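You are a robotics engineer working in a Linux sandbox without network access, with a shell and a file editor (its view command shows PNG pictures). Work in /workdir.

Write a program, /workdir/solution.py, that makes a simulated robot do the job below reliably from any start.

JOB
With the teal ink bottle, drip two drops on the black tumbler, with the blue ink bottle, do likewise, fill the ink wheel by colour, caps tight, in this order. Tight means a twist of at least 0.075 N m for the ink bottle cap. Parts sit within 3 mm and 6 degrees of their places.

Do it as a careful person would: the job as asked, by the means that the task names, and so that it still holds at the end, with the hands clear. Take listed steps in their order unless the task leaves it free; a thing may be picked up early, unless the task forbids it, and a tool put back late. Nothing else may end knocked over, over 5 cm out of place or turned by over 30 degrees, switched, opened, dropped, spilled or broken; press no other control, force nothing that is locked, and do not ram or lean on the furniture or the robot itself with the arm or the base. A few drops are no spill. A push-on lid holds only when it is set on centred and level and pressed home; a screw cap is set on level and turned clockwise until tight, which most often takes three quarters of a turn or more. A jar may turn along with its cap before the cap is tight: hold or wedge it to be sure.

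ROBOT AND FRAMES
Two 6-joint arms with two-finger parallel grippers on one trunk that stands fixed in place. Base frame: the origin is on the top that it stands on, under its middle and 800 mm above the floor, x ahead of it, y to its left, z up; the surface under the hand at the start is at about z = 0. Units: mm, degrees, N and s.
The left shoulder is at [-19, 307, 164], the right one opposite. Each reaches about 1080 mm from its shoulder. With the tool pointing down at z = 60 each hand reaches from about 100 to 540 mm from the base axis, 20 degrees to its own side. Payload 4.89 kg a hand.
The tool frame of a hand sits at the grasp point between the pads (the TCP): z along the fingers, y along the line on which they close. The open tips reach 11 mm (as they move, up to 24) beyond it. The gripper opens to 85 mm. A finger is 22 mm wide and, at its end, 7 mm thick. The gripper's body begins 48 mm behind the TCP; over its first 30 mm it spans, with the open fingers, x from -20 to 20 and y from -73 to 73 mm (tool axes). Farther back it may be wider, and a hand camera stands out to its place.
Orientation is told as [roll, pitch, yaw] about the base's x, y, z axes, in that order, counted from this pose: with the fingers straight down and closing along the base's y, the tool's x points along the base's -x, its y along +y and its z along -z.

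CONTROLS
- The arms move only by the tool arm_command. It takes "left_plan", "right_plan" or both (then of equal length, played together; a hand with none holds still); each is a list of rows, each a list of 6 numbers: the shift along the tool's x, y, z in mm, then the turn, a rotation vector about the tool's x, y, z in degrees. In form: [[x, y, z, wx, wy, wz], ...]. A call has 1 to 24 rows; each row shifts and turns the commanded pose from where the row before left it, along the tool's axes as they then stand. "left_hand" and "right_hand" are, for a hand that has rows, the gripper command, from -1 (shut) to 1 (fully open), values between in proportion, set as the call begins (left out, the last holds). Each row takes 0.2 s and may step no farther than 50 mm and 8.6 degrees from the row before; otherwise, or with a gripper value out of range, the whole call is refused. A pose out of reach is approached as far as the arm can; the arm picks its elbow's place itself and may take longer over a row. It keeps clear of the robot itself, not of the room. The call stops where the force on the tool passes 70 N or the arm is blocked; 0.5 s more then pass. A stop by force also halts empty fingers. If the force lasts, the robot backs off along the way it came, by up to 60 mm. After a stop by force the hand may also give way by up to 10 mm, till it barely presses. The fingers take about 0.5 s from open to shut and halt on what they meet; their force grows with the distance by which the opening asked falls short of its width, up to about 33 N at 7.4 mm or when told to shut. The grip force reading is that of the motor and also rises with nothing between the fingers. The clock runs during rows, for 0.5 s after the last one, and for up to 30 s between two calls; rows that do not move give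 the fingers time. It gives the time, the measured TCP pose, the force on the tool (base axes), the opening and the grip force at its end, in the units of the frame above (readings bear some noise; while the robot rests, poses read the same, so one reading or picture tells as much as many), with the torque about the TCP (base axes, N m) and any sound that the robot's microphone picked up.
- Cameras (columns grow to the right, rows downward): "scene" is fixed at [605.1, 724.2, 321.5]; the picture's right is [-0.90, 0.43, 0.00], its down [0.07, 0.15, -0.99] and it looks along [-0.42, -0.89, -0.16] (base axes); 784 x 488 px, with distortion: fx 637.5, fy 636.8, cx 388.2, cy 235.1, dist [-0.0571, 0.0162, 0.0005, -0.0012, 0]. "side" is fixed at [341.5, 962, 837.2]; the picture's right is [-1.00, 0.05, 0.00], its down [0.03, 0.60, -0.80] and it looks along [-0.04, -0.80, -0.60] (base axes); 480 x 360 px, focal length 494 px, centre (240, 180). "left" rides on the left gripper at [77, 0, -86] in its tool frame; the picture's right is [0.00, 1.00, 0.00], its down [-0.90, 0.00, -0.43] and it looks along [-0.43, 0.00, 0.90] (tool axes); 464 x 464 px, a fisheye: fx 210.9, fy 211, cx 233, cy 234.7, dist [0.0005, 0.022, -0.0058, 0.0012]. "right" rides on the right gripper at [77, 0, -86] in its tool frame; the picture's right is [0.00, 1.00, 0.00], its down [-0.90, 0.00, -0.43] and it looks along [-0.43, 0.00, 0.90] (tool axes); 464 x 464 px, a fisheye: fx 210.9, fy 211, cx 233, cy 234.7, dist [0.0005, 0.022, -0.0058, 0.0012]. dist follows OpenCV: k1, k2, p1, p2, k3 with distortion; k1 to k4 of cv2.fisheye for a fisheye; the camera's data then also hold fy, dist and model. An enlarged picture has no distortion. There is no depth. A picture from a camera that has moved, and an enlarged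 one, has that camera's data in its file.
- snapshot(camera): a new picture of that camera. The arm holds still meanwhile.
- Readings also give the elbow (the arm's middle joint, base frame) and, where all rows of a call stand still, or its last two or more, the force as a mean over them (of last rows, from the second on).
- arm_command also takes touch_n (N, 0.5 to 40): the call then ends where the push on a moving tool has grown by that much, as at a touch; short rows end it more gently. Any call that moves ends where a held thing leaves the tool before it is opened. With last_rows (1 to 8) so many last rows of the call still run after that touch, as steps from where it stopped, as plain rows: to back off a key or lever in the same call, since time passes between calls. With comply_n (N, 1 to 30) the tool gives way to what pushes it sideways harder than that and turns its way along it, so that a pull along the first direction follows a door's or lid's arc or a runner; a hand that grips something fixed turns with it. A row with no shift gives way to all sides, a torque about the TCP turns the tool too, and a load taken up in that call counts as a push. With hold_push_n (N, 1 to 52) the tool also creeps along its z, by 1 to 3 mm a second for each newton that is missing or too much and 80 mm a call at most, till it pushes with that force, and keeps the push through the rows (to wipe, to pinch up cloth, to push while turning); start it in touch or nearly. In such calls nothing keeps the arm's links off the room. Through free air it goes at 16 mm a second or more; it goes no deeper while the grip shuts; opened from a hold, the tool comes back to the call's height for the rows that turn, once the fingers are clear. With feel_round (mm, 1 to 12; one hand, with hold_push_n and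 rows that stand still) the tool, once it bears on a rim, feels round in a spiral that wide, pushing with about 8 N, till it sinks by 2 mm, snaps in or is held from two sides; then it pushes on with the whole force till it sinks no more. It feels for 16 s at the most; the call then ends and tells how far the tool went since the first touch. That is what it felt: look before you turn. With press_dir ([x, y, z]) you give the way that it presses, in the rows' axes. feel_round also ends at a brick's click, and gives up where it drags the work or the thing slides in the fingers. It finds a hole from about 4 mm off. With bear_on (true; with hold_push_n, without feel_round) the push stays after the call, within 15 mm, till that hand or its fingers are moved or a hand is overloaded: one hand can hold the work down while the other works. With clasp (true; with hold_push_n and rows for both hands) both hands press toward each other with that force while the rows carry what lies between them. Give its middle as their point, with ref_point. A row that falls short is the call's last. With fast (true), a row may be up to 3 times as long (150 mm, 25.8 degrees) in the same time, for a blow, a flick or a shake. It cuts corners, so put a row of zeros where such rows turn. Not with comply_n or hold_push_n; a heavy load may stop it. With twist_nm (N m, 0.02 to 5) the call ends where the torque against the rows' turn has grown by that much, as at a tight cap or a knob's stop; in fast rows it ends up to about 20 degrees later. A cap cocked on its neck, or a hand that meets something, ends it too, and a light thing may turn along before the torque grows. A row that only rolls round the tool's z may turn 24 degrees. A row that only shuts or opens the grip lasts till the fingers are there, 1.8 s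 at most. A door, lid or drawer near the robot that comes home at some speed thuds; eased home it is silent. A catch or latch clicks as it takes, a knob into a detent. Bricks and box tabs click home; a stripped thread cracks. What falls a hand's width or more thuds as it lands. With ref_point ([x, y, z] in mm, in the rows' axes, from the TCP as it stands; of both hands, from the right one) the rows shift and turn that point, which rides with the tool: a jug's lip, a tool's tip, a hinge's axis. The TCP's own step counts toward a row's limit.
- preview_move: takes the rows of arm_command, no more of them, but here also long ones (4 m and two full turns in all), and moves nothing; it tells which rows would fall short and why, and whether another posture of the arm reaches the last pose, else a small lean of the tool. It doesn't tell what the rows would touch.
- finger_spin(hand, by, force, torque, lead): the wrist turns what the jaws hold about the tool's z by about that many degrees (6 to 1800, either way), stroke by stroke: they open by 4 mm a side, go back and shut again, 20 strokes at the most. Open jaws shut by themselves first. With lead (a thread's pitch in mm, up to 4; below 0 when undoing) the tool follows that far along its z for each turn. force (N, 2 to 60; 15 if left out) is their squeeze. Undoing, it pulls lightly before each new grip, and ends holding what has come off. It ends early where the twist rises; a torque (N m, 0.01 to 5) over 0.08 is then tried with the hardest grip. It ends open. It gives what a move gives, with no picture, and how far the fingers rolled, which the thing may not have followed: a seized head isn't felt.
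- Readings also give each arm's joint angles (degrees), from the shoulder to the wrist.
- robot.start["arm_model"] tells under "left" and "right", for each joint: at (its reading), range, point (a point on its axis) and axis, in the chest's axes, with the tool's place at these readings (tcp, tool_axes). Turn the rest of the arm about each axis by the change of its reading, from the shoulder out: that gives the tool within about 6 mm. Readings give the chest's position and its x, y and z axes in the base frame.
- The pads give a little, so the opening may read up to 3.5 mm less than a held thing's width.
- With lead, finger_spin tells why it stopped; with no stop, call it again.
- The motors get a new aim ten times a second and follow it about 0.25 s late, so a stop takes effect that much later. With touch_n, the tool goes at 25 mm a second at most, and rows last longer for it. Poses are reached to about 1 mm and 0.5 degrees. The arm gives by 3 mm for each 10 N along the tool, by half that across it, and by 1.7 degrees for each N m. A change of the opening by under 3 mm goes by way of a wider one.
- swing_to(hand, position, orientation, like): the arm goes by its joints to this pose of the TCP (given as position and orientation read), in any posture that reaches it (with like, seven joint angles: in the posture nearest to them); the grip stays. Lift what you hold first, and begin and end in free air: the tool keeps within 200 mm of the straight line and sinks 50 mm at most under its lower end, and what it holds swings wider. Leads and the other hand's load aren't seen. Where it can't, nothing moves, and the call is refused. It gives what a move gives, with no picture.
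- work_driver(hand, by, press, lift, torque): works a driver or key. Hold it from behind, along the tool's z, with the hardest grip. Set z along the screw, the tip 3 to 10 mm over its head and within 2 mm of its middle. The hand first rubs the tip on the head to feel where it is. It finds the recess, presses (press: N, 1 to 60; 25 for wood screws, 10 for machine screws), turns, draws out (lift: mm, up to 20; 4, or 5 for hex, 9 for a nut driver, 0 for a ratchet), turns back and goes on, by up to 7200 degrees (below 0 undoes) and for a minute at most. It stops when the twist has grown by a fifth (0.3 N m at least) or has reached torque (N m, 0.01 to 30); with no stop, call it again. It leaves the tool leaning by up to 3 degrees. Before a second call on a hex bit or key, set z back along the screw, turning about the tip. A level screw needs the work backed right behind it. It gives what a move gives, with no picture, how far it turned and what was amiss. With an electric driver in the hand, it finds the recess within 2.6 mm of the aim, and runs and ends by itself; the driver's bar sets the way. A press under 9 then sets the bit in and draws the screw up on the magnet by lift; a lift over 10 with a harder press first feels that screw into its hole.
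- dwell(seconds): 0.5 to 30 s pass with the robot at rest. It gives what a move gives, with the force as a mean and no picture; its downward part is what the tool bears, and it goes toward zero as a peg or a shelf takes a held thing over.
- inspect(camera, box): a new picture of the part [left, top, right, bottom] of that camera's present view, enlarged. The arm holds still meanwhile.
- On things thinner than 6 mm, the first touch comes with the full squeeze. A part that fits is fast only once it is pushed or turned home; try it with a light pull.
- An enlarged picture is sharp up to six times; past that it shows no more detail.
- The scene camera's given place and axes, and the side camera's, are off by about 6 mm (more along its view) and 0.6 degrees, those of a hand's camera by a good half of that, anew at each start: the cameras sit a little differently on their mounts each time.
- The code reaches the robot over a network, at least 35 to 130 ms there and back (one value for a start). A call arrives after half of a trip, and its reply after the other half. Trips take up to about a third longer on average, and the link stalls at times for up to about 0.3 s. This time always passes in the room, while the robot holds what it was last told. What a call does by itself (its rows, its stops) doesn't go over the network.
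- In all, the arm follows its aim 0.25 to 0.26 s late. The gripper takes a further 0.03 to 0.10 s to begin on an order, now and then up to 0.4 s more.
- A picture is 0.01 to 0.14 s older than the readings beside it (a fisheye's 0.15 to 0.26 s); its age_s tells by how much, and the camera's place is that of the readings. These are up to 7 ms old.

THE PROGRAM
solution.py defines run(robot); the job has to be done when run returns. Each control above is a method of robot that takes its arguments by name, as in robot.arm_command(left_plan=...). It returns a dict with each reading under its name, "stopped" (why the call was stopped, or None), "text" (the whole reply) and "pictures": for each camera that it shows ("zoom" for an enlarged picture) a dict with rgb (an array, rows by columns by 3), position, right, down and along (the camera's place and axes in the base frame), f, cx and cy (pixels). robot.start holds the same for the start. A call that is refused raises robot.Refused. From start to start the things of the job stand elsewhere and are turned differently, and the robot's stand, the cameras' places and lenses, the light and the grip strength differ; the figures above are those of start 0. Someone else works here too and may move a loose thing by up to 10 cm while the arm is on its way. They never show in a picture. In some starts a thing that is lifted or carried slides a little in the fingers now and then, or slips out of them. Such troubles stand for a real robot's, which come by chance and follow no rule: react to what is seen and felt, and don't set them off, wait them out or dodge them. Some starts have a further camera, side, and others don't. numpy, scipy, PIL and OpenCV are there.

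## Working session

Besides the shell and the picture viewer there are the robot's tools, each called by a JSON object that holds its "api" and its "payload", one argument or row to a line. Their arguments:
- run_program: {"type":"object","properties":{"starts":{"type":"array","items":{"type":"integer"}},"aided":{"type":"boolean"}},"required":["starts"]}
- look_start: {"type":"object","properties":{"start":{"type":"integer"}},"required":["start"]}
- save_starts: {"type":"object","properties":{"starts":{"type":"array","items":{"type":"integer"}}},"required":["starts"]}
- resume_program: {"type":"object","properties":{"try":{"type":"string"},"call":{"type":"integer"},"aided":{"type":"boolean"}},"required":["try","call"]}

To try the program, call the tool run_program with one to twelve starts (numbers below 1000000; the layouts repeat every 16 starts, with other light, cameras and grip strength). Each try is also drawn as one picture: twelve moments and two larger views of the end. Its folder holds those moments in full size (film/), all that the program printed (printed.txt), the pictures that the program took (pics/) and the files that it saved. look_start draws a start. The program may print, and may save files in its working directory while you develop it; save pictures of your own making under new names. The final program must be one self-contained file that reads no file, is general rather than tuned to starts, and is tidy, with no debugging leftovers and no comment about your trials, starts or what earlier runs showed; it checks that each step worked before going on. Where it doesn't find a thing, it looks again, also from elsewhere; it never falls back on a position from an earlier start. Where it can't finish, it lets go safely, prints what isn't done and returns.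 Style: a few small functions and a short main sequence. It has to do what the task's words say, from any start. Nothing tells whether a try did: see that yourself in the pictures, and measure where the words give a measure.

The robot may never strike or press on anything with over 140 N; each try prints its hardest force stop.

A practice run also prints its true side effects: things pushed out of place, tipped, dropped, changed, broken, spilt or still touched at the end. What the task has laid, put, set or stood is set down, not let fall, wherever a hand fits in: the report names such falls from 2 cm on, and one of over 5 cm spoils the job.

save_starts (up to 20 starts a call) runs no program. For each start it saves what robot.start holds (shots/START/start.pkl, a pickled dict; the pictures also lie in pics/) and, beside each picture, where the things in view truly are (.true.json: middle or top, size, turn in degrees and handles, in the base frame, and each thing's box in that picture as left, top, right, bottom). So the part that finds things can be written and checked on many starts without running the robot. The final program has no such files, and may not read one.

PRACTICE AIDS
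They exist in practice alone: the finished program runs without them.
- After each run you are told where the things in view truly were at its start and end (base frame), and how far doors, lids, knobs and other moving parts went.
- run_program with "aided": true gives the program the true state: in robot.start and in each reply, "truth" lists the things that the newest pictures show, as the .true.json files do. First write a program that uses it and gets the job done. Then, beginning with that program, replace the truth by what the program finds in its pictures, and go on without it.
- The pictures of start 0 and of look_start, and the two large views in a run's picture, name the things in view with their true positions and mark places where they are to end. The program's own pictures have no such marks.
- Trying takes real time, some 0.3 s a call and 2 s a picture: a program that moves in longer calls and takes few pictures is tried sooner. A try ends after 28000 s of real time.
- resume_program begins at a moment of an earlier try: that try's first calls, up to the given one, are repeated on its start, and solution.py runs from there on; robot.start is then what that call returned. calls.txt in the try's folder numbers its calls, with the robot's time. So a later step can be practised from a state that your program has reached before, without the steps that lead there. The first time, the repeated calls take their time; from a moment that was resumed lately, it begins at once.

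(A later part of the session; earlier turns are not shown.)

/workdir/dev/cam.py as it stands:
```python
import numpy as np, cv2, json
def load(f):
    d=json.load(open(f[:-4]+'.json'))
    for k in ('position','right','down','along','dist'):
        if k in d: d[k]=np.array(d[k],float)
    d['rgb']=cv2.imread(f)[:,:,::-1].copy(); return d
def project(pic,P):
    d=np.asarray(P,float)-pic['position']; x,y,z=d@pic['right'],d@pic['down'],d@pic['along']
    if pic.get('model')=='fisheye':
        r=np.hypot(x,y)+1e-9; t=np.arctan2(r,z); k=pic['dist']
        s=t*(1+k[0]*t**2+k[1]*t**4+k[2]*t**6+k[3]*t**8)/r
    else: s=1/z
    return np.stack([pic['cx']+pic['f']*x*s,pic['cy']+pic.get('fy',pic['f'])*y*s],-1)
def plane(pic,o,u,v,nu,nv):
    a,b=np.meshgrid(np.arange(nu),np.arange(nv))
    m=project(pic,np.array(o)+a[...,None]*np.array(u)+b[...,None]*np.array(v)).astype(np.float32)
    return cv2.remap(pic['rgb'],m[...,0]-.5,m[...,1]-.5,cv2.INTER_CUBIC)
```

```bash
cd /workdir && cat src/b*.py
```

```text
# ---------------------------------------------------------------- pictures

class View:
    """A picture of the hand camera, whose pose is corrected by the error of its mount."""

    def __init__(self, picture, mount):
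        axes = np.array([picture["right"], picture["down"], picture["along"]], float).T
        self.picture = picture
        self.eye = picture["position"] + axes @ mount[:3]
        self.axes = axes @ Rotation.from_rotvec(mount[3:], degrees=True).as_matrix()

    def pixel(self, points):
        lens = self.picture
        x, y, z = np.moveaxis((points - self.eye) @ self.axes, -1, 0)
        scale = 1 / np.maximum(z, 1e-3)
        if lens.get("model") == "fisheye":
            off_axis = np.hypot(x, y) + 1e-9
            angle = np.arctan2(off_axis, z)
            scale = angle * np.polyval([*lens["dist"][::-1], 1], angle ** 2) / off_axis
        return np.stack([lens["cx"] + lens["f"] * x * scale,
                         lens["cy"] + lens.get("fy", lens["f"]) * y * scale], -1)

    def colours(self, points):
        """What is seen at a two-dimensional array of points; the table is about (1, 1, 1)."""
        where = (self.pixel(points) - 0.5).astype(np.float32)
        return cv2.remap(self.picture["rgb"], where, None, cv2.INTER_LINEAR,
                         borderMode=cv2.BORDER_REPLICATE)

    def cast(self, points, z):
        """Where the lines of sight through the points meet the height z."""
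        rays = points - self.eye
        return self.eye + rays * (z - self.eye[2]) / rays[..., 2:]


def balanced(picture):
    """The picture with its colours divided by that of its bright, grey parts."""
    rgb = np.asarray(picture["rgb"], np.float32)
    grey = rgb.min(2)
    table = np.median(rgb[grey >= 0.7 * np.percentile(grey, 90)], 0)
    return dict(picture, rgb=rgb / np.maximum(table, 1))


def edges(image, faint, blur=0.7):
    """Gradients of about unit length, and shorter where they are faint."""
    slope = np.dstack(np.gradient(cv2.GaussianBlur(image.astype(np.float32), (0, 0), blur)))
    return slope / np.sqrt((slope ** 2).sum(2, keepdims=True) + faint ** 2)


def agreement(seen, drawn):
    """For each shift of the drawn edges, the share of them that is seen."""
    return cv2.matchTemplate(seen, drawn, cv2.TM_CCORR) / norm(drawn, axis=2).sum()


def peak(scores, step):
    """The best of a square of scores, and its shift from the middle."""
    inner = scores[1:-1, 1:-1]
    i, j = np.add(np.unravel_index(inner.argmax(), inner.shape), 1)
    fine = [np.clip((c - a) / (4 * b - 2 * a - 2 * c + 1e-9), -1, 1)
            for a, b, c in (scores[i - 1:i + 2, j], scores[i, j - 1:j + 2])]
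    return float(scores[i, j]), level((np.add([i, j], fine) - len(scores) // 2) * step, 0)


def best(scored):
    return max(scored, key=lambda entry: entry[0])


def shades(rgb):
    """For each pixel, how well each of SHADES suits it."""
    hue, saturation, value = np.dsplit(cv2.cvtColor(rgb, cv2.COLOR_RGB2HSV), 3)
    vivid = np.clip(5 * saturation - 1, 0, 1) * (saturation * value > 0.08)
    return np.dstack([vivid * np.exp(-(wrap(hue - list(HUES.values())) / 12) ** 2),
                      (saturation < 0.15) & (value > 0.75)])


# ---------------------------------------------------------------- bottles and caps in pictures

def likeness(view, thing, reach, step):
    """How well the thing's outline fits the view, for each shift of it within reach."""
    across = np.cross(thing.axis, [1, 0, 0] if thing.stands else UP)
    rim = heading(np.arange(0, 360, 12))[:, :2] @ [across, np.cross(thing.axis, across)]
    parts = SHAPES[thing.shape][::-1 if thing.posture == UPTURNED else 1]
    outlines = [view.cast(np.r_[thing.at(a) + ra * rim, thing.at(b) + rb * rim],
                          thing.at(thing.length - 15)[2]) for a, ra, b, rb, _ in parts]
    low, high = np.min(outlines, (0, 1)), np.max(outlines, (0, 1))
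    middle, n = (low + high) / 2, int((high - low).max() / 2 / step) + 5
    sketch = np.full((2 * n + 1, 2 * n + 1), 255, np.uint8)
    for outline, part in zip(outlines, parts):
        corners = np.int32(((outline - middle)[:, 1::-1] / step + n) * 16 + 0.5)
        cv2.fillConvexPoly(sketch, cv2.convexHull(corners), part[4], cv2.LINE_AA, 4)
    seen = view.colours(grid(middle, (n + round(reach / step)) * step, step)).mean(2)
    return agreement(edges(seen, 0.055 if step < 1 else 0.03), edges(np.log(np.float32(sketch)), 0.8))


def fit_thing(views, thing, reach, step, turns=()):
    """The score and the pose of the best fit near a guess; a lying thing is also turned."""
    fits = []
    for turn in [0] if thing.stands else turns:
        axis = thing.axis if thing.stands else heading(bearing(thing.axis) + turn)
        guess = resting(thing.shape, thing.middle, axis)
        score, shift = peak(np.mean([likeness(v, guess, reach, step) for v in views], 0), step)
        fits.append((score, replace(guess, foot=guess.foot + shift)))
    return best(fits)


def fit_closely(view, thing):
    """The score and the exact pose of a thing in an enlarged picture."""
    if thing.stands:
        return fit_thing([view], thing, 18, 0.4)
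    _, rough = fit_thing([view], thing, 25, 1.25, range(0, 360, 6))
    return fit_thing([view], rough, 5, 0.4, range(-8, 9, 2))


def nearest_views(views, point):
    """The views from nearby, but for those with the point in a lower corner, behind a finger."""
    nearest = sorted(views, key=lambda view: apart(view.eye, point))[:4]
    rays = [(level(point, 40) - view.eye) @ view.axes for view in nearest]
    clear = [view for view, (x, y, z) in zip(nearest, rays) if abs(x) < 0.3 * z or y < 0.14 * z]
    return clear if len(clear) > 1 else nearest


def standing_guesses(views, shapes):
    """(score, thing) for whatever on the table looks like a standing bottle or cap."""
    xs, ys, half, step = range(90, 600, 60), range(-510, 200, 60), 30, 1.25

    def tile(shape, foot):
        return np.mean([likeness(view, Thing(shape, foot, UP), half, step)[:-1, :-1]
                        for view in nearest_views(views, foot)], 0)

    guesses = []
    for shape in shapes:
        scores = np.block([[tile(shape, level((x, y), 0)) for y in ys] for x in xs])
        for cell in np.argwhere((scores == ndimage.maximum_filter(scores, 25)) & (scores > 0.2)):
            foot = level(cell * step + [xs[0] - half, ys[0] - half], 0)
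            guesses.append((scores[tuple(cell)], Thing(shape, foot, UP)))
    return guesses


def merit(guess):
    score, thing = guess
    return score - SPOTTED[thing.shape][thing.posture]


def guess_things(views, shapes, possible):
    """What may be on the table, likeliest first; a doubtful standing thing may be a fallen one."""
    guesses = [guess for guess in standing_guesses(views, shapes) if possible(guess[1].foot)]
    distinct = []
    for guess in sorted(guesses, key=merit, reverse=True):
        if not any(guess[1].overlaps(other) for _, other in distinct):
            distinct.append(guess)
    for _, hint in [guess for guess in distinct if merit(guess) < 0.15][:14]:
        for shape, axis in [("cap", -UP)] + [(shape, heading(0)) for shape in shapes]:
            fallen = resting(shape, hint.foot, axis)
            guesses.append(fit_thing(nearest_views(views, hint.foot), fallen, fallen.length / 2,
                                     1.25, range(0, 360, 15)))
    for g in sorted(guesses, key=merit, reverse=True)[:45]: log("guess", merit(g), g[1].shape, g[1].foot, g[1].axis)  #DEV
    return [guess[1] for guess in sorted(guesses, key=merit, reverse=True)
            if merit(guess) > -0.1 and possible(guess[1].middle)]


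def ink_shades(view, bottle):
    """How well each of SHADES suits a bottle seen from straight above; no colour means white."""
    if bottle.stands:  # the ink and the stained shoulder show round the cap
        radii = np.arange(10.7, 14.3, 0.3)[:, None, None]
        points = bottle.at(50) + radii * heading(np.arange(0, 360, 3))
    else:
        along, across = np.mgrid[1:54:0.5, -13:13.1:0.5][..., None]
        points = bottle.at(along) + across * np.cross(bottle.axis, UP)
    shares = np.append(shades(view.colours(points)).mean((0, 1))[:-1], 0.01)
    return shares / shares.max()


# ---------------------------------------------------------------- wheel and tumbler in pictures

def rim_centres(pose):
    """The middles of the wells' rims, for a wheel at (x, y, turn)."""
    turns = pose[2] + np.arange(len(COLOURS)) * 360 / len(COLOURS)
    return level(pose, WELL_RIM) + WELL_CIRCLE * heading(turns)


def rim_edges(view, centre, half, step):
    chroma = np.ptp(view.colours(grid(level(centre, WELL_RIM), half, step)), axis=2)
    return edges(np.log(chroma + 0.17), 0.05 + 0.05 * step, 1.2)


def rim_sketch(centres, half, step):
    radius = apart(grid(0, half, step)[:, :, None], centres).min(2)
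    outer, inner = (np.clip((edge - radius) / step + 0.5, 0, 1) for edge in (18.6, 16))
    return edges(outer - 0.4 * inner, 5)


def rough_wheel(views, near, reach):
    """The score and the pose (x, y, turn) of the wheel, in the view that shows it best."""
    sketches = {turn: rim_sketch(rim_centres([0, 0, turn]), 81, 1.5) for turn in range(0, 40, 2)}
    fits = []
    for view in views:
        seen = rim_edges(view, near, 81 + reach, 1.5)
        for turn, sketch in sketches.items():
            score, shift = peak(agreement(seen, sketch), 1.5)
            fits.append((score, level(near + shift, turn)))
    return best(fits)


def seen_rims(view, pose, reach):
    """Where each rim is seen, and a weight that is zero for a hidden one."""
    sketch, centres = rim_sketch(np.zeros((1, 3)), 21, 0.3), rim_centres(pose)
    scores, shifts = zip(*(peak(agreement(rim_edges(view, centre, 21 + reach, 0.3), sketch), 0.3)
                           for centre in centres))
    return centres + shifts, np.clip(np.array(scores) - 0.25, 0, None) * 2


def exact_wheel(view, rough):
    rims, weights = seen_rims(view, rough, 3)
    if np.count_nonzero(weights) < 3:
        raise Trouble("too little of the wheel is in sight")
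    return least_squares(lambda pose: ((rim_centres(pose) - rims).T * weights).ravel(), rough,
                         loss="soft_l1", f_scale=0.1).x


def rim_colours(view, pose):
    """The share of each well's rim (rows) that has each of COLOURS (columns)."""
    points = rim_centres(pose)[:, None] + 17.2 * heading(np.arange(0, 360, 5))
    return shades(view.colours(points)).mean(1)[:, 1:]


def fit_mount(views, pose):
    """The camera's error on its mount and the wheel's pose that make all views agree."""
    sights = []
    for view in views:
        rims, weights = seen_rims(view, level(rough_wheel([view], pose, 30)[1], pose[2]), 6)
        sights.append((view.picture, (rims - view.eye) @ view.axes, weights))

    def misses(x):
        errors = [x[3:6] * 0.2]
        for picture, rays, weights in sights:
            view = View(picture, x[:6])
            rims = view.cast(view.eye + rays @ view.axes.T, WELL_RIM)
            errors.append(((rims - rim_centres(x[6:])).T[:2] * weights).ravel())
        return np.concatenate(errors)

    fit = least_squares(misses, np.r_[np.zeros(6), pose], loss="soft_l1", f_scale=0.2)
    log("mount", fit.x, fit.fun.std(), [w.sum() for *_, w in sights])  #DEV
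    if fit.fun.std() > 0.4 or min(np.count_nonzero(weights) for *_, weights in sights) < 6:
        raise Trouble("the views of the wheel do not agree")
    return fit.x[:6], fit.x[6:]


def find_tumbler(views):
    """The two ends of the tumbler's axis: where the views agree on the widest dark bar."""
    bars = []
    for z in range(56, 140, 4):
        layer = grid([350, 50, z], 400, 2)[100:-100]
        dark = np.sort([view.colours(layer).min(2) for view in views], 0)[-2] < 0.35
        dark = ndimage.binary_opening(ndimage.binary_closing(dark, iterations=3), iterations=8)
        labels, count = ndimage.label(dark)
        for patch in (layer[labels == i + 1] for i in range(count)):
            spread, axes = np.linalg.eigh(np.cov(patch.T))
            width, length = np.sqrt(12 * spread[1:])
            if abs(width / 2 - TUMBLER_RADIUS) < 8 and 170 < length < 260:
                bars.append((len(patch), patch.mean(0) + np.outer([-1, 1], length / 2 * axes[:, 2])))
    if not bars:
        raise Trouble("the tumbler is not in sight")
    return best(bars)[1]


def blueness(view, top):
    """How blue or teal the tumbler's surface is, on a strip across a point on its top."""
    points = grid(0, 27, 0.5)[26:, 32:-32]
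    points[..., 2] = np.sqrt(TUMBLER_RADIUS ** 2 - points[..., 0] ** 2) - TUMBLER_RADIUS
    red, _, blue = np.dsplit(cv2.GaussianBlur(view.colours(top + points), (0, 0), 2), 3)
    return (blue - red) / (blue + red + 0.1)
```

```bash
cd /workdir && cat src/f_job.py
```

```text
# ---------------------------------------------------------------- the steps of the job

def hold_gently(hand):
    """Close on a bottle's body hard enough to lift it and no harder; return the opening asked."""
    opening = 26
    for _ in range(8):
        hand.grip(opening)
        if hand.squeeze < 2.9:
            opening -= 0.4
        elif hand.squeeze > 5.5:
            opening += 0.3
            hand.grip(34)
        else:
            return opening
    raise Trouble("the fingers find no gentle hold")


def squeeze_drop(hand, top, opening):
    """Squeeze little by little till a new blot shows under the nozzle; return the opening asked."""
    before, squeezes = blueness(hand.look(top, 40), top), [hand.squeeze] * 2
    for opening in np.arange(opening - 0.25, 15, -0.25):
        hand.grip(opening)
        squeezes.append(hand.squeeze)
        if squeezes[-1] > min(squeezes[-3:]) + 1:
            change = (blueness(hand.look(top, 40), top) - before).max()
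            log("blot", change, hand.squeeze)  #DEV
            if change > 0.15:
                return opening
    raise Trouble("no drop has come")


def take_from_side(hand, bench, bottle):
    """Stand a bottle in a cleared place and lift it by its body; return the opening asked."""
    spot, reach = level(bench.tumbler[0], 0) + [-165, -20, 0], level(5 * heading(AISLE), 32)
    for other in list(bench.things):
        if other is not bottle and gap(spot + reach, SIDEWAYS, other.balls) < 0.7 * AMPLE:
            pick(hand, bench, other)
            set_aside(hand, bench, DOWNWARD)
    pick(hand, bench, bottle)
    bottle = set_down(hand, bench, spot, DOWNWARD)
    approach(hand, bottle, AISLE, 46)
    hand.move((level(bottle.foot + reach, 125), SIDEWAYS))
    straddle(hand, bottle, bottle.foot + reach)
    opening = hold_gently(hand)
    lift(hand, bench, bottle)
    return opening


def drip(hand, bench, ink):
    """Turn the bottle over the tumbler and squeeze out its drops, each on a place of its own."""
    opening = take_from_side(hand, bench, bench.bottle(ink))
    near, far = bench.tumbler
    yaw = bearing(far - near) - 90
    upright, over = (yaw, 70, 0), (yaw, 70, 168)
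    while bench.drops.count(ink) < DROPS:
        top = near + (45 + 38 * len(bench.drops)) * heading(yaw + 90) + TUMBLER_RADIUS * UP
        goal = top + level(15 * heading(yaw), 55) - posed(over) @ hand.held.at(hand.held.length)
        if not hand.angles[2]:
            hand.travel(goal + 30 * UP, upright)
        hand.move((goal, over), (goal, over), stride=20)
        opening = squeeze_drop(hand, top, opening)
        bench.drops.append(ink)
    hand.move((hand.position + 30 * UP, upright))
    set_aside(hand, bench, SIDEWAYS)


def seat(hand, bench, colour):
    """Stand a bottle in the well of its colour."""
    pick(hand, bench, bench.bottle(colour))
    locate_wheel(hand, bench)
    well = bench.well(colour)
    yaw = bench.roomy_yaw(well + GRIP_HEIGHT["capped"] * UP, hand.angles[0])
    short = lower(hand, well, (yaw, 0, 0), 30, force=9)
    log("seat", colour, short)  #DEV
    if short > 9 and short - feel_round(hand) > 9:
        raise Trouble(f"the {colour} bottle does not go into its well")
    bench.seated[colour] = replace(hand.held, foot=well, axis=UP)
    hand.release()


def feel_round(hand):
    """Search for the opening under the held thing; tell how far it has sunk."""
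    height = hand.position[2]
    hand.play([STILL] * 2, hold_push_n=8, feel_round=3.5)
    return height - hand.position[2]


def set_cap(hand, bench, colour):
    """Set a loose cap on a bottle in the wheel and start its thread."""
    caps = [thing for thing in bench.things if thing.shape == "cap"]
    if not caps:
        raise Trouble("no loose cap is in sight")
    pick(hand, bench, caps[0])
    locate_wheel(hand, bench)
    neck = bench.well(colour) + CAP_SEAT * UP
    for poke in range(20):
        short = lower(hand, neck + 0.7 * spiral(poke), (YAWS[-1], 0, 0), 40)
        log("cap", colour, short)  #DEV
        past_tip = short < COLLAR
        if short < 6 or (past_tip and short - feel_round(hand) < 8):
            break
    else:
        raise Trouble("the cap does not go on its neck")
    hand.held, bench.seated[colour].shape = None, "capped"
    bench.uncapped.remove(colour)
    turn(hand, 230, hold_push_n=10)
    hand.release()


def turn(hand, degrees, **options):
    """Turn clockwise about the tool's axis; tell whether the twist asked for was met."""
    yaw = hand.angles[0] - degrees / 2
    try:
        return hand.play([STILL] * 4 + [[0, 0, 0, 0, 0, degrees / 20]] * 20, **options)
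    finally:
        hand.angles = np.array([yaw + wrap(hand.reading["left_orientation"][2] - yaw), 0, 0])


def tighten(hand, bench, colour):
    """Bear down on the cap's collar, so that the bottle cannot turn along, and twist the cap."""
    home = bench.well(colour) + (CAP_SEAT + COLLAR + FINGERTIPS) * UP
    for _ in range(4):
        hand.travel(home + 28 * UP, (YAWS[-1], 0, 0), home[2] + 28, width=24)
        hand.settle(home + 9 * UP)
        hand.grip(15)
        if not hand.sink(home[2] - 6) or hand.position[2] > home[2] + 6:
            raise Trouble(f"the cap of the {colour} bottle is not where it should be")
        hand.grip(0)
        hand.play([STILL] * 3, hold_push_n=40, bear_on=True)
        met = turn(hand, 160, hold_push_n=40, twist_nm=0.13)
        log("tight", colour, met, hand.position[2] - home[2])  #DEV
        down = hand.position[2] < home[2] + 2
        hand.shift(hand.position + 3 * UP, width=24)
        if met and down:
            bench.tight.add(colour)
            return
    raise Trouble(f"the cap of the {colour} bottle does not get tight")


def work(hand, bench):
    """Do what is left of the job."""
    for ink in INKS:
        if bench.drops.count(ink) < DROPS:
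            drip(hand, bench, ink)
    for bottle in sorted(bench.things, key=lambda thing: (not thing.stands, -thing.foot[1])):
        if bottle.colour in COLOURS:
            seat(hand, bench, bottle.colour)
    if len(bench.seated) < len(COLOURS):
        raise Trouble("a bottle is not in sight")
    while bench.uncapped:
        set_cap(hand, bench, bench.uncapped[0])
    locate_wheel(hand, bench)
    for colour in COLOURS:
        if colour not in bench.tight:
            tighten(hand, bench, colour)
    hand.rise()


def undone(bench):
    return ([f"dripping the {ink} ink" for ink in INKS if bench.drops.count(ink) < DROPS]
            + [f"seating the {colour} bottle" for colour in COLOURS if colour not in bench.seated]
            + [f"tightening the {colour} cap" for colour in COLOURS if colour not in bench.tight])


def run(robot):
    robot = Spy(robot)  #DEV
    hand, bench = Hand(robot), Bench(robot.start)
    for attempt in range(ATTEMPTS):
        try:
            if bench.wheel is None:
                hand.travel(np.array([400, 0, 300]), (0, 0, 0), 300)
                park_right_arm(robot)
            survey(hand, bench, 10 * spiral(attempt))
            work(hand, bench)
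            break
        except (Trouble, robot.Refused) as trouble:
            print("Trouble:", trouble)
            log("TROUBLE", trouble)  #DEV
            for _ in range(3):
                with suppress(Trouble, robot.Refused):
                    let_go(hand, bench)
                    break
    print("Not done: " + ", ".join(undone(bench)) if undone(bench) else "Done.")
```

```bash
cd /workdir && cat src/c_hand.py src/d_bench.py src/e_handling.py
```

```text
# ---------------------------------------------------------------- the arms

class Hand:
    """The left hand and its camera. A pose is a position and the angles (yaw, tilt, roll)."""

    def __init__(self, robot):
        self.robot, self.reading = robot, robot.start
        self.angles = np.array([robot.start["left_orientation"][2], 0.0, 0.0])
        self.held, self.held_width = None, 0  # the held thing is told in the tool frame
        self.mount = np.zeros(6)
        self.lens = robot.start["pictures"]["left"]
        self.lens_pose = self.position, self.axes

    @property
    def position(self):
        return np.array(self.reading["left_position"], float)

    @property
    def axes(self):
        return tool_axes(self.reading["left_orientation"])

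    @property
    def width(self):
        return self.reading["left_width"]

    @property
    def squeeze(self):
        return self.reading["left_grip_force"]

    @property
    def slipped(self):
        return self.held and (self.width < self.held_width - 3 or self.squeeze < 1)

    def play(self, rows, width=None, **options):
        """Run rows; tell whether a touch or twist that was asked for ended them."""
        if width is not None:
            options["left_hand"] = float(np.clip(width / 42.5 - 1, -1, 1))
        for first in range(0, len(rows), 24):
            self.reading = self.robot.arm_command(left_plan=rows[first:first + 24], **options)
            stop = self.reading["stopped"]
            if stop and "asked" not in stop and "feel_round" not in options:
                raise Trouble(stop)
            if self.slipped:
                raise Trouble("a thing has slipped in the fingers")
            if stop:
                return True
        return False

    def move(self, *legs, stride=45, **options):
        """Go through legs of (position, angles) in straight lines, resting at each corner."""
        path = [(self.position, self.angles)]
        for goal, goal_angles in legs:
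            start, angles = path[-1]
            turn = np.subtract(goal_angles, angles)
            count = int(max(norm(goal - start) / stride, abs(turn).sum() / 7.5)) + 1
            path += [(start + share * (goal - start), angles + share * turn)
                     for share in [*np.arange(1, count + 1) / count, 1]]
        poses = [(self.position, self.axes)] + [(point, posed(angles)) for point, angles in path]
        try:
            self.play(rows_through(poses), **options)
        finally:
            self.angles = min(path[::-1], key=lambda pose: round(10 * norm(posed(pose[1]) - self.axes)))[1]

    def reaches(self, goal, angles):
        above, halfway = level(goal, CARRY), (self.angles + angles) / 2
        rows = rows_through([(self.position, self.axes), (above, posed(halfway)),
                             (above, posed(angles)), (goal, posed(angles))])
        return "fall short" not in self.robot.preview_move(left_plan=rows)["text"]

    def travel(self, goal, angles, height=CARRY, **options):
        """Rise to a safe height, cross over and come down to the goal."""
        if apart(goal, self.position) < 10 and np.allclose(angles, self.angles, atol=2):
            height = goal[2]
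        legs = [(level(goal, max(height, goal[2])), angles)]
        if self.position[2] < height - 3:
            legs.insert(0, (level(self.position, height), self.angles))
        if goal[2] < height:
            legs.append((goal, angles))
        self.move(*legs, **options)

    def shift(self, goal, stride=25, **options):
        """Go straight to the goal without turning."""
        count = int(norm(goal - self.position) / stride) + 2
        poses = [(point, self.axes) for point in np.linspace(self.position, goal, count)]
        return self.play(rows_through(poses) + [STILL], **options)

    def settle(self, goal):
        for _ in range(2):
            if apart(goal, self.position) > 0.7 or abs(goal[2] - self.position[2]) > 3:
                self.shift(goal)

    def sink(self, z, force=3):
        """Go straight down; tell whether something was touched on the way."""
        return self.shift(level(self.position, z), stride=5, touch_n=force)

    def rise(self, z=CARRY):
        if self.position[2] < z - 3:
            self.shift(level(self.position, z))

    def grip(self, width):
        self.play([STILL], width)

    def hold(self, thing):
        """Note how a thing lies in the fingers, which have centred it between them."""
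        foot = (thing.foot - self.position) @ self.axes * [1, 0, 1]
        self.held, self.held_width = replace(thing, foot=foot, axis=thing.axis @ self.axes), self.width

    def release(self, play=7):
        self.held = None
        self.grip(self.width + play)

    def glance(self):
        time.sleep(PICTURE_AGE)
        picture = self.robot.snapshot(camera="left")["pictures"]["left"]
        return View(balanced(picture), self.mount)

    def look(self, point, half):
        """An enlarged picture of what lies within half mm of the point."""
        position, axes = self.lens_pose
        lens = View(self.lens, self.mount)
        point = position + axes @ self.axes.T @ (point - self.position)
        size = half * self.lens["f"] / norm(point - lens.eye)
        middle = np.clip(lens.pixel(point), size, len(self.lens["rgb"]) - size)
        box = [int(edge) for edge in (*(middle - size), *(middle + size))]
        time.sleep(PICTURE_AGE)
        picture = self.robot.inspect(camera="left", box=box)["pictures"]["zoom"]
        return View(balanced(picture), self.mount)


def right_pose(start, joints):
    """The right tool's position and axes for these joint angles, in the chest's axes."""
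    model = start["arm_model"]["right"]
    position, axes = np.array(model["tcp"], float), np.array(model["tool_axes"], float).T
    for j in reversed(range(len(joints))):
        turn = Rotation.from_rotvec(np.multiply(model["axis"][j], joints[j] - model["at"][j]),
                                    degrees=True).as_matrix()
        position, axes = turn @ (position - model["point"][j]) + model["point"][j], turn @ axes
    return position, axes


def park_right_arm(robot):
    """Fold the right arm away; its shoulder turns off the table before its upper arm moves."""
    joints = [np.array(robot.dwell(seconds=0.5)["right_joint angles"], float)]
    turned = [max(joints[0][0], 0), *joints[0][1:]]
    for goal in (turned, [10, -40, 0, 70, 30, 90, 0], [60, -45, 0, 70, 25, 90, 0]):
        joints += list(np.linspace(joints[-1], goal, int(abs(goal - joints[-1]).max() / 3) + 2)[1:])
    rows = rows_through([right_pose(robot.start, angles) for angles in joints])
    for first in range(0, len(rows), 24):
        if robot.arm_command(right_plan=rows[first:first + 24])["stopped"]:
            raise Trouble("the right arm was stopped")


# ---------------------------------------------------------------- the table

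class Bench:
    """What is known of the table, and of the work done on it."""

    def __init__(self, start):
        bases = [start["arm_model"][side]["point"][0] for side in ("left", "right")]
        self.left_base, self.right_base = np.array(bases)
        self.fixtures = TRUNK + [(x, y, 160, 95) for x, y, _ in bases]
        self.things, self.seated, self.drops, self.tight = [], {}, [], set()
        self.uncapped = list(INKS)
        self.wheel = self.wells = self.tumbler = None

    def bottle(self, colour):
        for thing in self.things:
            if thing.colour == colour:
                return thing
        raise Trouble(f"the {colour} bottle is not in sight")

    def well(self, colour):
        return level(rim_centres(self.wheel)[self.wells[COLOURS.index(colour)]], WELL_FLOOR)

    def workable(self, point):
        return (apart(point, self.wheel) > WHEEL_RADIUS and point[0] < self.wheel[0] + 110
                and apart(point, self.left_base) < REACH + 60)

    def awkward(self, point):
        return apart(point, self.right_base) < 145 or apart(point, self.left_base) > REACH

    def room(self, position, angles, but=None):
        """The least gap between the hand and anything else or the end of its reach, up to AMPLE."""
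        others = [thing.balls for thing in [*self.things, *self.seated.values()] if thing is not but]
        wells = [[x, y, 8, 19] for x, y, _ in rim_centres(self.wheel)]
        wrist = position + posed(angles) @ HAND[-1, :3]
        return min(gap(position, angles, np.vstack([self.fixtures, wells, *others])),
                   REACH + AMPLE - apart(wrist, self.left_base), AMPLE)

    def roomy_yaw(self, position, near, but=None):
        """The yaw that gives an upright hand most room, and of those the nearest to a given one."""
        return max(sorted(YAWS, key=lambda yaw: abs(yaw - near)),
                   key=lambda yaw: self.room(position, (yaw, 0, 0), but))

    def free_spot(self, *grasps):
        """A place off the tumbler's parchment with room for each grasp (offset, angles)."""
        first = level(self.tumbler[0], 0) + [-220, 55, 0]
        spots = sorted(grid(first, 140, 10)[14:21].reshape(-1, 3), key=partial(apart, first))
        return max(spots, key=lambda spot: min(self.room(spot + offset, angles)
                                               for offset, angles in grasps))


def hover(hand, point, yaw):
    """Bring the camera straight above the point."""
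    hand.travel(level(point, CARRY + 10) + CAMERA_OFFSET * heading(yaw), (yaw, 0, 0))


def calibrate(hand, bench):
    """Learn how the camera sits on the hand by looking at the wheel from all sides."""
    views = []
    for yaw, offset in ((-180, (0, 60, 160)), (-90, (-60, 0, 240)), (0, (0, 60, 160)),
                        (90, (-60, 0, 160))):
        hand.travel(level(bench.wheel, 0) + offset, (yaw, 0, 0), 160 if views else CARRY)
        views.append(hand.look(level(bench.wheel, WELL_RIM), 95))
    hand.mount, bench.wheel = fit_mount(views, bench.wheel)
    shares = rim_colours(View(views[-1].picture, hand.mount), bench.wheel)
    bench.wells = linear_sum_assignment(shares.T, maximize=True)[1]


def locate_wheel(hand, bench):
    """Find the wheel's pose anew from above, and return that view."""
    hover(hand, bench.wheel, hand.angles[0])
    view = hand.look(level(bench.wheel, WELL_RIM), 105)
    score, rough = rough_wheel([view], bench.wheel, 24)
    if score < 0.15:
        raise Trouble("the wheel is not where it was")
    pose = exact_wheel(view, rough)
    shares = rim_colours(view, pose)
    notches = np.argmax([np.roll(shares, -n, 0)[bench.wells].trace() for n in range(len(shares))])
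    bench.wheel = pose + [0, 0, notches * 360 / len(shares)]
    for colour, bottle in bench.seated.items():
        bottle.foot = bench.well(colour)
    log("wheel", score, bench.wheel, seen_rims(view, pose, 3)[1])  #DEV
    return view


def examine(hand, guess):
    """Look down on what may be a thing; return it, a bottle with its shades, or else None."""
    hover(hand, guess.middle, 70)
    view = hand.look(guess.middle, 38 if guess.stands else 80)
    score, thing = fit_closely(view, guess)
    if guess.shape != "cap":
        colour = SHADES[ink_shades(view, thing).argmax()]
        score, thing = fit_closely(view, replace(guess, shape=shape_of(colour)))
        thing.shades = ink_shades(view, thing)
    log("colour", guess.foot, score, thing.foot, thing.shades, thing.shape, thing.axis)  #DEV
    return thing if score > FOUND[thing.shape][thing.posture] else None


def identify(hand, guesses, known, colours, cap_count):
    """Examine the guesses, but for known bottles, till all these colours and caps are seen."""
    bottles, caps = [], []
    for guess in guesses:
        unseen = colours - {SHADES[bottle.shades.argmax()] for bottle in bottles}
        kind, lack = (caps, len(caps) < cap_count) if guess.shape == "cap" else (bottles, unseen)
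        if lack and not any(map(guess.overlaps, caps + bottles)):
            twins = [old for old in known if old.shape == guess.shape
                     and norm(old.balls - guess.balls, axis=1).max() < 6]
            thing = replace(twins[0], colour=None) if twins else examine(hand, guess)
            if thing and not any(map(thing.overlaps, caps + bottles)):
                kind.append(thing)
    suits = np.reshape([bottle.shades * 0.98 ** rank for rank, bottle in enumerate(bottles)],
                       (-1, len(SHADES))) * [shade in colours for shade in SHADES]
    for i, j in zip(*linear_sum_assignment(suits, maximize=True)):
        if suits[i, j] > 0.25:
            bottles[i].colour, bottles[i].shape = SHADES[j], shape_of(SHADES[j])
    return caps + bottles


def survey(hand, bench, offset):
    """Look the whole table over from two sides."""
    views = []
    for position, yaw in STATIONS:
        hand.travel(position + offset, (yaw, 0, 0), width=85)
        views.append(hand.glance())
    score, wheel = rough_wheel(views, np.array([350, -150, 0]), 350)
    log("survey wheel", score, wheel)  #DEV
    if score < 0.15:
        raise Trouble("the wheel is not in sight")
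    bench.wheel = wheel
    if bench.tumbler is None:
        calibrate(hand, bench)
        views = [View(view.picture, hand.mount) for view in views]
        near, far = bench.tumbler = sorted(find_tumbler(views), key=partial(apart, bench.wheel))
        bench.fixtures += [[*point, TUMBLER_RADIUS] for point in np.linspace(near, far, 10)[1:]]
        log("tumbler", near, far)  #DEV
    else:
        locate_wheel(hand, bench)
    complete = {*bench.seated, *(thing.colour for thing in bench.things)} >= {*COLOURS}
    colours = {*SHADES} - {*bench.seated}
    guesses = guess_things(views, {"cap", *map(shape_of, colours)}, bench.workable)
    bench.things = identify(hand, guesses, bench.things if complete else [], colours,
                            len(bench.uncapped))


# ---------------------------------------------------------------- taking and setting down

def locate(hand, thing):
    """Find the thing anew, from where the hand is."""
    score, seen = fit_closely(hand.look(thing.middle, 55 if thing.stands else 75), thing)
    log("locate", thing.shape, thing.colour, score, thing.foot, seen.foot, seen.axis)  #DEV
    if score < FOUND[thing.shape][thing.posture] or apart(seen.middle, thing.middle) > 17:
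        raise Trouble("a thing is not where it was")
    thing.foot, thing.axis = seen.foot, seen.axis


def approach(hand, thing, yaw, opening):
    hand.travel(level(thing.middle, 135), (yaw, 0, 0), width=opening)
    locate(hand, thing)


def straddle(hand, thing, grasp):
    """Lower the open fingers on both sides of the thing."""
    hand.settle(level(grasp, 2 * thing.middle[2] + 28))
    hand.sink(grasp[2], 5)
    if hand.position[2] > grasp[2] + 4:
        raise Trouble("something is in the way of the fingers")


def lift(hand, bench, thing):
    if hand.width < 13 or hand.squeeze < 2:
        raise Trouble("the fingers have missed")
    hand.hold(thing)
    bench.things.remove(thing)
    hand.rise()


def take(hand, bench, thing, grasp):
    straddle(hand, thing, grasp)
    hand.grip(0)
    lift(hand, bench, thing)


def grasps_on(thing):
    """The poses (position, angles) in which a hand that may lean can take the thing."""
    if thing.stands:
        top = level(thing.middle, GRIP_HEIGHT[thing.shape] + 2)
        return [(top - 8 * heading(yaw), (yaw, -20, 0)) for yaw in YAWS]
    return [(level(thing.at(along), 28) + 0.3 * tilt * heading(yaw), (yaw, tilt, 0))
            for along in ([7] if thing.shape == "cap" else [28, 36, 12]) for tilt in (0, 20, -20)
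            for yaw in bearing(thing.axis) + np.arange(-2, 2) * 180 if YAWS[0] <= yaw <= YAWS[-1]]


def take_awkward(hand, bench, thing):
    """Lift a thing by the roomiest grasp that is in reach."""
    hover(hand, thing.middle, 70)
    locate(hand, thing)
    for grasp, angles in sorted(grasps_on(thing), key=lambda pose: -bench.room(*pose, thing)):
        if hand.reaches(grasp, angles):
            hand.travel(level(grasp, 135), angles, width=35 if thing.stands else 2 * thing.radius + 12)
            return take(hand, bench, thing, grasp)
    raise Trouble("a thing is out of reach")


def pick(hand, bench, thing):
    """Lift a thing by its top; one that fell or is hard to reach is first stood in the open."""
    if thing.posture != UPRIGHT:
        thing = stand_up(hand, bench, thing)
    elif bench.awkward(thing.foot):
        take_awkward(hand, bench, thing)
        thing = set_aside(hand, bench, (AISLE, *hand.angles[1:]))
    height = GRIP_HEIGHT[thing.shape]
    approach(hand, thing, bench.roomy_yaw(thing.at(height), hand.angles[0], thing), 35)
    take(hand, bench, thing, thing.at(height))


def lower(hand, foot, angles, margin, force=3):
    """Lower the held thing's foot on a point till it touches; tell how far above that it is."""
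    goal = foot - posed(angles) @ hand.held.foot
    hand.travel(goal + margin * UP, angles)
    hand.settle(goal + margin * UP)
    if not hand.sink(goal[2] - 7, force):
        raise Trouble("the held thing has touched nothing")
    return hand.position[2] - goal[2]


def set_down(hand, bench, foot, angles, margin=22):
    """Set the held thing on the table and return it."""
    lower(hand, foot, angles, margin)
    thing = replace(hand.held, foot=foot, axis=hand.axes @ hand.held.axis)
    thing.axis = UP if thing.stands else heading(bearing(thing.axis))
    bench.things.append(thing)
    hand.release(16)
    hand.rise(135)
    return thing


def set_aside(hand, bench, angles, margin=22):
    spot = bench.free_spot((-posed(angles) @ hand.held.foot, angles))
    return set_down(hand, bench, spot, angles, margin)


def stand_up(hand, bench, thing):
    """Lay a fallen thing where there is room, take it with a leaning hand and swing it upright."""
    along = 22 if thing.shape == "cap" else 35
    take_awkward(hand, bench, thing)
    yaw = AISLE if hand.held.axis[0] > 0 else AISLE - 180
    lay = SIDEWAYS if thing.posture == UPTURNED else (yaw, *hand.angles[1:])
    leaning, upright = (AISLE, -30, 0), (AISLE, 60, 0)
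    spot = bench.free_spot((26 * UP, lay), (26 * UP, leaning), (along * UP, upright))
    thing = set_down(hand, bench, level(spot + along * heading(AISLE), thing.radius), lay)
    approach(hand, thing, AISLE, 44)
    hand.move((level(thing.at(along), 135), (bearing(-thing.axis), *leaning[1:])))
    take(hand, bench, thing, level(thing.at(along), 26))
    return set_down(hand, bench, spot, upright)


def let_go(hand, bench):
    """Free the hand safely, whatever it was doing."""
    hand.held_width = 8
    if hand.slipped or not hand.held:
        hand.release()
    above = level(hand.position, min(max(hand.position[2], CARRY) + 30, 300))
    hand.move((above, hand.angles), (above, hand.angles * [1, 1, 0]))
    if hand.held:
        set_aside(hand, bench, (AISLE, hand.angles[1], 0), 45)
```

```bash
cd /workdir && cat dev/build.sh dev/mock.py dev/x4.py dev/x5.py dev/t44.py dev/sm.sh; ls dev; cat dev/spy.py 2>/dev/null
```

```text
#!/bin/bash
cd /workdir
if [ "$1" = final ]; then cat src/*.py | grep -v '#DEV' > solution.py; else cat src/*.py dev/wrap.py "$@" > solution.py; fi
python3 -c "import ast;ast.parse(open('/workdir/solution.py').read())"; date
# kinematic dry run to catch plain code errors
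exec(open('/workdir/dev/off.py').read())
import pickle,types
time.sleep=lambda s:0
start=pickle.load(open('/workdir/shots/12/start.pkl','rb'))
class R:
    class Refused(Exception): pass
    def __init__(s): s.start=start; s.p=np.array(start['left_position'],float); s.a=tool_axes(start['left_orientation']); s.w=85; s.t=0; s.n=0
    def dwell(s,seconds): return start
    def preview_move(s,left_plan): return dict(text="ok")
    def arm_command(s,left_plan=(),right_plan=(),left_hand=None,**o):
        stop=None; s.n+=1
        if left_hand is not None: s.w=(left_hand+1)*42.5
        for i,r in enumerate(left_plan):
            assert norm(r[:3])<=50 and (norm(r[3:])<=8.6 or not any(r[:5])),r
            if FAIL and np.random.rand()<FAIL: stop='force'; break
            s.p=s.p+s.a@r[:3]; s.a=s.a@Rotation.from_rotvec(r[3:],degrees=True).as_matrix()
        s.t+=0.2*len(left_plan or right_plan)+0.6
        if 'touch_n' in o and s.w<30: stop='asked'; s.p[2]+=6
        if 'twist_nm' in o: stop='asked'
        ori=(Rotation.from_matrix(s.a)*Rotation.from_euler('Y',180,degrees=True).inv()).as_euler('xyz',degrees=True)
        return dict(left_position=s.p,left_orientation=ori,left_width=max(s.w,15),left_grip_force=4+max(26-s.w,0)*3,stopped=stop)
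def survey(hand,bench,offset):
    bench.wheel=np.array([416,-200,20.]); bench.wells=np.arange(9); bench.tumbler=[np.array([350,20,96.]),np.array([350,250,96.])]
    bench.things=[Thing('open' if c in INKS else 'capped',np.array([200+60*(i%2),-100-30*i,0.]),UP,c) for i,c in enumerate(COLOURS) if c not in bench.seated]+[Thing('cap',np.array([150,-150-50*i,0.]),UP) for i in (0,1)]
    bench.things[-1].axis=heading(40); bench.things[0].foot[:2]=(180,-400)
def locate_wheel(hand,bench): hover(hand,bench.wheel,hand.angles[0])
Hand.look=lambda s,p,h:s
def fit_thing(v,t,*a): return 0.7,t
def blueness(h,top): return np.array([h.squeeze//4.5])
def log(*a): pass
Spy=lambda r:r
for FAIL in (0,0.001,0.002,0.002,0.004,0.004):
    r=R(); run(r); print(r.t,r.n)
def setup(robot):
    robot = Spy(robot)
    st = dict(robot.dwell(seconds=0.5)); st['pictures'] = robot.snapshot(camera='left')['pictures']
    robot.start = st
    return robot, Hand(robot)
def force(hand, n=3):
    return np.mean([hand.robot.dwell(seconds=0.5)['left_grip_force'] for _ in range(n)])
def top_of(hand): return np.array([350, hand.position[1] + 11, 133.5])
def run(robot):
    robot, hand = setup(robot)
    hand.angles = np.array(SIDEWAYS, float)
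    opening = HOLD
    hand.grip(opening); print('hold', hand.width, hand.squeeze)
    hand.rise()
    goal = np.array([332., 45, 232])
    hand.travel(goal + 30 * UP, (0, 70, 0)); hand.move((goal, (0, 70, 168)), stride=20)
    robot.snapshot(camera='left')
    last = force(hand, 2)
    for k in range(1, 5):
        hand.move((goal + [0, 42 * k - 55, 0], (0, 70, 168)))
        while opening > 17:
            opening -= 0.25
            hand.play([[*map(float, np.array([0, s, 0]) @ hand.axes), 0, 0, 0] for s in (17, 17, -17, -17)], width=opening)
            if hand.squeeze > last + 1.3: break
        else: break
        time.sleep(0.3); robot.snapshot(camera='left')
        g = force(hand, 2)
        print('open %.2f F %.1f -> %.1f' % (opening, last, g)); last = g
HOLD = 24.5
exec(open('/workdir/dev/off.py').read())
# unrolled whole tumbler from the left pictures of a resumed run
cols=[]
for r in sys.argv[1:]:
  d='runs/'+r; ims=[]; txt=open(d+'/printed.txt').read().strip().split('\n')
  for f,t in zip(sorted(glob.glob(d+'/pics/*left.png'),key=lambda f:int(f.split('/')[-1].split('_')[0]))[-len(txt):],txt):
    s,y=np.mgrid[-16:32:0.42,25:250:0.42]; a=s/TUMBLER_RADIUS
    P=np.dstack([350+TUMBLER_RADIUS*np.sin(a),y,96+TUMBLER_RADIUS*np.cos(a)])
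    v=View(balanced(load(f)),np.zeros(6))
    im=np.uint8(np.clip(v.colours(P)**0.6*255,0,255))[:,:,::-1].copy(); cv2.putText(im,r[9:]+' '+t,(2,12),0,0.45,(0,0,255)); ims.append(im)
  cols.append(ims)
n=max(map(len,cols))
cv2.imwrite('view/a.png',np.hstack([np.vstack(c+[c[0]*0]*(n-len(c))) for c in cols]))
#!/bin/bash
# summary of runs
for d in /workdir/runs/$1; do echo "== $(basename $d) $(grep -o ' t [0-9.]*' $d/log.txt | tail -1)"; awk '/^  #/{n=$1} /^blot/{printf "%s%s ",($2>0.15?"*":""),$3; if($2>0.07&&$2<0.25)printf "(%s) ",$2} /^seat/{printf "%s:%.0f ",substr($2,1,2),$3} /^cap /{printf "CAP%s:%.0f ",substr($2,1,1),$3} /^tight/{printf "T%s%s:%.0f ",substr($2,1,2),($3=="True"?"":"!"),$4} /^TROUBLE/{printf "\n   %s %s\n",n,substr($0,9,70)} /^check/{printf "%s ",$3} END{print ""}' $d/log.txt; done
bright.py
build.sh
cal.py
cal2.py
cam.py
cams2.py
e20.py
e21.py
e22.py
e23.py
e24.py
e25.py
e26.py
e27.py
e28.py
ed.py
kin.py
last.sh
lib0.py
mock.py
mont.py
moved.py
off.py
show.py
sm.sh
summ.py
summ2.py
surveys.pkl
t1.py
t10.py
t11.py
t12.py
t13.py
t14.py
t15.py
t16.py
t17.py
t18.py
t19.py
t2.py
t20.py
t21.py
t22.py
t23.py
t24.py
t25.py
t26.py
t27.py
t28.py
t29.py
t3.py
t30.py
t31.py
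t32.py
t33.py
t4.py
t40.py
t41.py
t42.py
t43.py
t44.py
t45.py
t46.py
t5.py
t6.py
t7.py
t8.py
t9.py
unused.py
vis.py
wrap.py
x1.py
x2.py
x3.py
x4.py
x5.py
zoom.py
```

```bash
cd /workdir && cat dev/t45.py dev/t46.py dev/wrap.py dev/off.py; ls runs | tail -20; cat runs/048*/printed.txt runs/047*/printed.txt
```

```text
exec(open('/workdir/dev/off.py').read())
def tint(view, top, ink):
    points = grid(0, 66, 0.5)[120:-88, 86:]
    points[..., 2] = np.sqrt(TUMBLER_RADIUS ** 2 - points[..., 0] ** 2) - TUMBLER_RADIUS
    red, green, blue = np.moveaxis(cv2.GaussianBlur(view.colours(top + points), (0, 0), 2), 2, 0)
    px=view.pixel(top+points); ok=((px>0)&(px<464)).all(2)&(((top+points-view.eye)@view.axes)[...,2]>0)
    t = ((2*green - red - blue) if ink == 'teal' else (blue - 2*green + red)) / (red + green + blue + 0.15)
    t2 = ((green - red) if ink == 'teal' else (blue - green)) / (red + green + blue + 0.15)
    return [np.where(ok,x - np.median(x, 1, keepdims=True),0) for x in (t,t2)], view.colours(top+points)
R={}
for d in sorted(glob.glob('runs/03[1259]_*')+glob.glob('runs/041_*')):
    try: near,far=vecs([l for l in open(d+'/log.txt') if l.startswith('tumbler')][0])
    except IndexError: continue
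    yaw=bearing(far-near)-90; n=0; L=looks(d)
    for i,(c,f,nxt,T,pose) in enumerate(L):
        if not (nxt.startswith('blot') or (i+1<len(L) and L[i+1][2].startswith('blot'))) or n>3: continue
        top=near+(45+38*n)*heading(yaw+90)+TUMBLER_RADIUS*UP; ink=INKS[n//2]
        b=nxt.startswith('blot') and float(nxt.split()[1])>0.15
        (t,t2),im=tint(view_of(d,f),top,ink)
        R.setdefault((ink,b),[]).append((t.max(),t2.max(),(t2.max(0)>t2.max()/2).sum()/2,d[5:]+'#%d'%c,im)); n+=b
ims=[]
for k,v in R.items():
    print(k,len(v),*[np.percentile([x[j] for x in v],[0,5,50,95,100]).round(2) for j in range(3)])
    w=sorted(v,key=lambda x:x[1]*(1 if k[1] else -1))[:4]
    ims.append(np.hstack([cv2.putText(cv2.resize(np.uint8(np.clip(x[4]**0.6*255,0,255))[:,:,::-1],None,fx=2,fy=2),'%s %.2f'%(x[3],x[1]),(2,12),0,0.45,(0,0,255)) for x in w]))
cv2.imwrite('view/a.png',np.vstack(ims))
exec(open('/workdir/dev/off.py').read())
import pickle,os
if not os.path.exists('/tmp/strips.pkl'):
  def strip(view, top):
    points = grid(0, 66, 0.5)[120:-88, 86:]
    points[..., 2] = np.sqrt(TUMBLER_RADIUS ** 2 - points[..., 0] ** 2) - TUMBLER_RADIUS
    return view.colours(top+points)
  R=[]
  for d in sorted(glob.glob('runs/03[1259]_*')+glob.glob('runs/041_*')):
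    try: near,far=vecs([l for l in open(d+'/log.txt') if l.startswith('tumbler')][0])
    except IndexError: continue
    yaw=bearing(far-near)-90; n=0; L=looks(d)
    for i,(c,f,nxt,T,pose) in enumerate(L):
        if not (nxt.startswith('blot') or (i+1<len(L) and L[i+1][2].startswith('blot'))) or n>3: continue
        top=near+(45+38*n)*heading(yaw+90)+TUMBLER_RADIUS*UP; ink=INKS[n//2]
        b=nxt.startswith('blot') and float(nxt.split()[1])>0.15
        R.append((ink,b,d[5:]+'#%d'%c,strip(view_of(d,f),top))); n+=b
  pickle.dump(R,open('/tmp/strips.pkl','wb'))
R=pickle.load(open('/tmp/strips.pkl','rb'))
def meas(im,gam,eps,blur,med):
    c=cv2.GaussianBlur(np.clip(im,0,None)**gam,(0,0),blur)
    t=c@[-1,2,-1]/(c.sum(2)+eps)
    return t-np.median(t,1,keepdims=True) if med else t
for gam in (1,1.5,2.2):
  for eps in (0.15,0.5,1.5):
    for blur in (2,4):
      for med in (0,1):
        o=[]
        for ink,s in (('teal',1),('blue',-1)):
            v=[(b,(s*meas(im,gam,eps,blur,med)).max()) for i,b,n,im in R if i==ink]
            lo=max(x for b,x in v if not b); hi=min(x for b,x in v if b); o+=[lo,hi,hi/lo]
        print(gam,eps,blur,med,np.round(o,3).tolist())

# ---- DEV
import pickle, base64, json, time as _time
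np.set_printoptions(suppress=True, linewidth=220, precision=2)
_LOG = []
def log(*a):
    with open('log.txt', 'a') as f:
        print(*[round(float(x), 2) if isinstance(x, (float, np.floating)) else np.array(x) if isinstance(x, list) and x and isinstance(x[0], (float, np.floating)) else x for x in a], file=f)
class Spy:
    def __init__(s, r, n=0): s.r = r; s.start = r.start; s.Refused = r.Refused; s.n = n; s.truth = {}; s.note(r.start)
    def note(s, o):
        if 'truth' in o:
            with open('truth.jsonl', 'a') as f: print(json.dumps([s.n, o['truth']]), file=f)
            s.truth = o['truth']
    def __getattr__(s, name):
        def call(**k):
            o = getattr(s.r, name)(**k); s.n += 1; s.note(o)
            k = {a: len(b) if a.endswith('plan') else round((b + 1) * 42.5, 1) if a.endswith('_hand') else b for a, b in k.items()}
            if 'left_position' in o:
                log('  #%d' % s.n, name[:5], ' '.join('%s=%s' % (a.replace('left_', ''), b) for a, b in k.items()), 't', o['time_s'], o['left_position'], o['left_orientation'], 'F', o['left_force'], 'M', o['left_moment'][2], 'w', o['left_width'], 'g', o['left_grip_force'], 'q7', o['left_joint angles'][6], 'STOP ' + str(o['stopped'])[:150] if o['stopped'] else '', {a: b for a, b in o.items() if not a.startswith(('left', 'right', 'chest', 'stopped')) and a not in ('text', 'pictures', 'truth', 'time_s', 'arm_model')} or '')
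            else: log('  #%d' % s.n, name)
            return o
        return call
import sys,glob,re,json,time
sys.path.insert(0,'/workdir/dev')
from cam import load
exec(''.join(open(f).read() for f in sorted(glob.glob('/workdir/src/*.py'))))
np.set_printoptions(suppress=True,linewidth=200,precision=2)
def log(*a): print(*[round(float(x), 2) if isinstance(x, (float, np.floating)) else x for x in a])
def mount_of(d):
    try: return np.load(d+'/mount.npy')[:6]
    except Exception: return np.array(re.findall(r'mount \[(.*?)\]',open(d+'/log.txt').read())[-1].split(),float)[:6]
def views_of(d,kind): return [View(dict(balanced(load(f)),name=f),mount_of(d)) for f in sorted(glob.glob(d+'/pics/*%s.png'%kind)) if '/000_' not in f]
def looks(d):
    "for each inspect call: (call, file, following log line, truth, last pose line)"
    files=sorted(glob.glob(d+'/pics/*zoom.png'),key=lambda f:int(f.split('/')[-1].split('_')[0]))
    L=open(d+'/log.txt').read().split('\n')
    try: T=dict(json.loads(l) for l in open(d+'/truth.jsonl'))
    except Exception: T={}
    out=[];pose=''
    for i,l in enumerate(L):
        m=re.match(r'  #(\d+) inspect',l)
        if m: out.append((int(m[1]),files[len(out)] if len(out)<len(files) else None,L[i+1],T.get(int(m[1]),[]),pose))
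        elif ' t ' in l and l.startswith('  #'): pose=l
    return out
def vecs(l): return [np.array(v.split(),float) for v in re.findall(r'\[([-\d. e]*?)\]',l)]
def view_of(d,f): return View(balanced(load(f)),mount_of(d))
039_start62
039_start63
039_start67
039_start76
040_start63
041_start65
041_start68
041_start71
041_start74
041_start77
041_start79
041_start83
041_start92
042_start79
043_start83
044_start83
045_start83
046_start65
047_start61
048_start65
hold 27.5 10.1
open 24.00 F 9.6 -> 12.3
open 23.50 F 12.3 -> 15.7
open 22.50 F 15.7 -> 20.1
open 21.50 F 20.1 -> 24.8
open 25.50 F 3.5 -> 7.1
open 24.50 F 7.1 -> 12.1
open 23.50 F 12.1 -> 16.5
open 22.00 F 16.5 -> 21.5
open 21.00 F 21.5 -> 25.8
```

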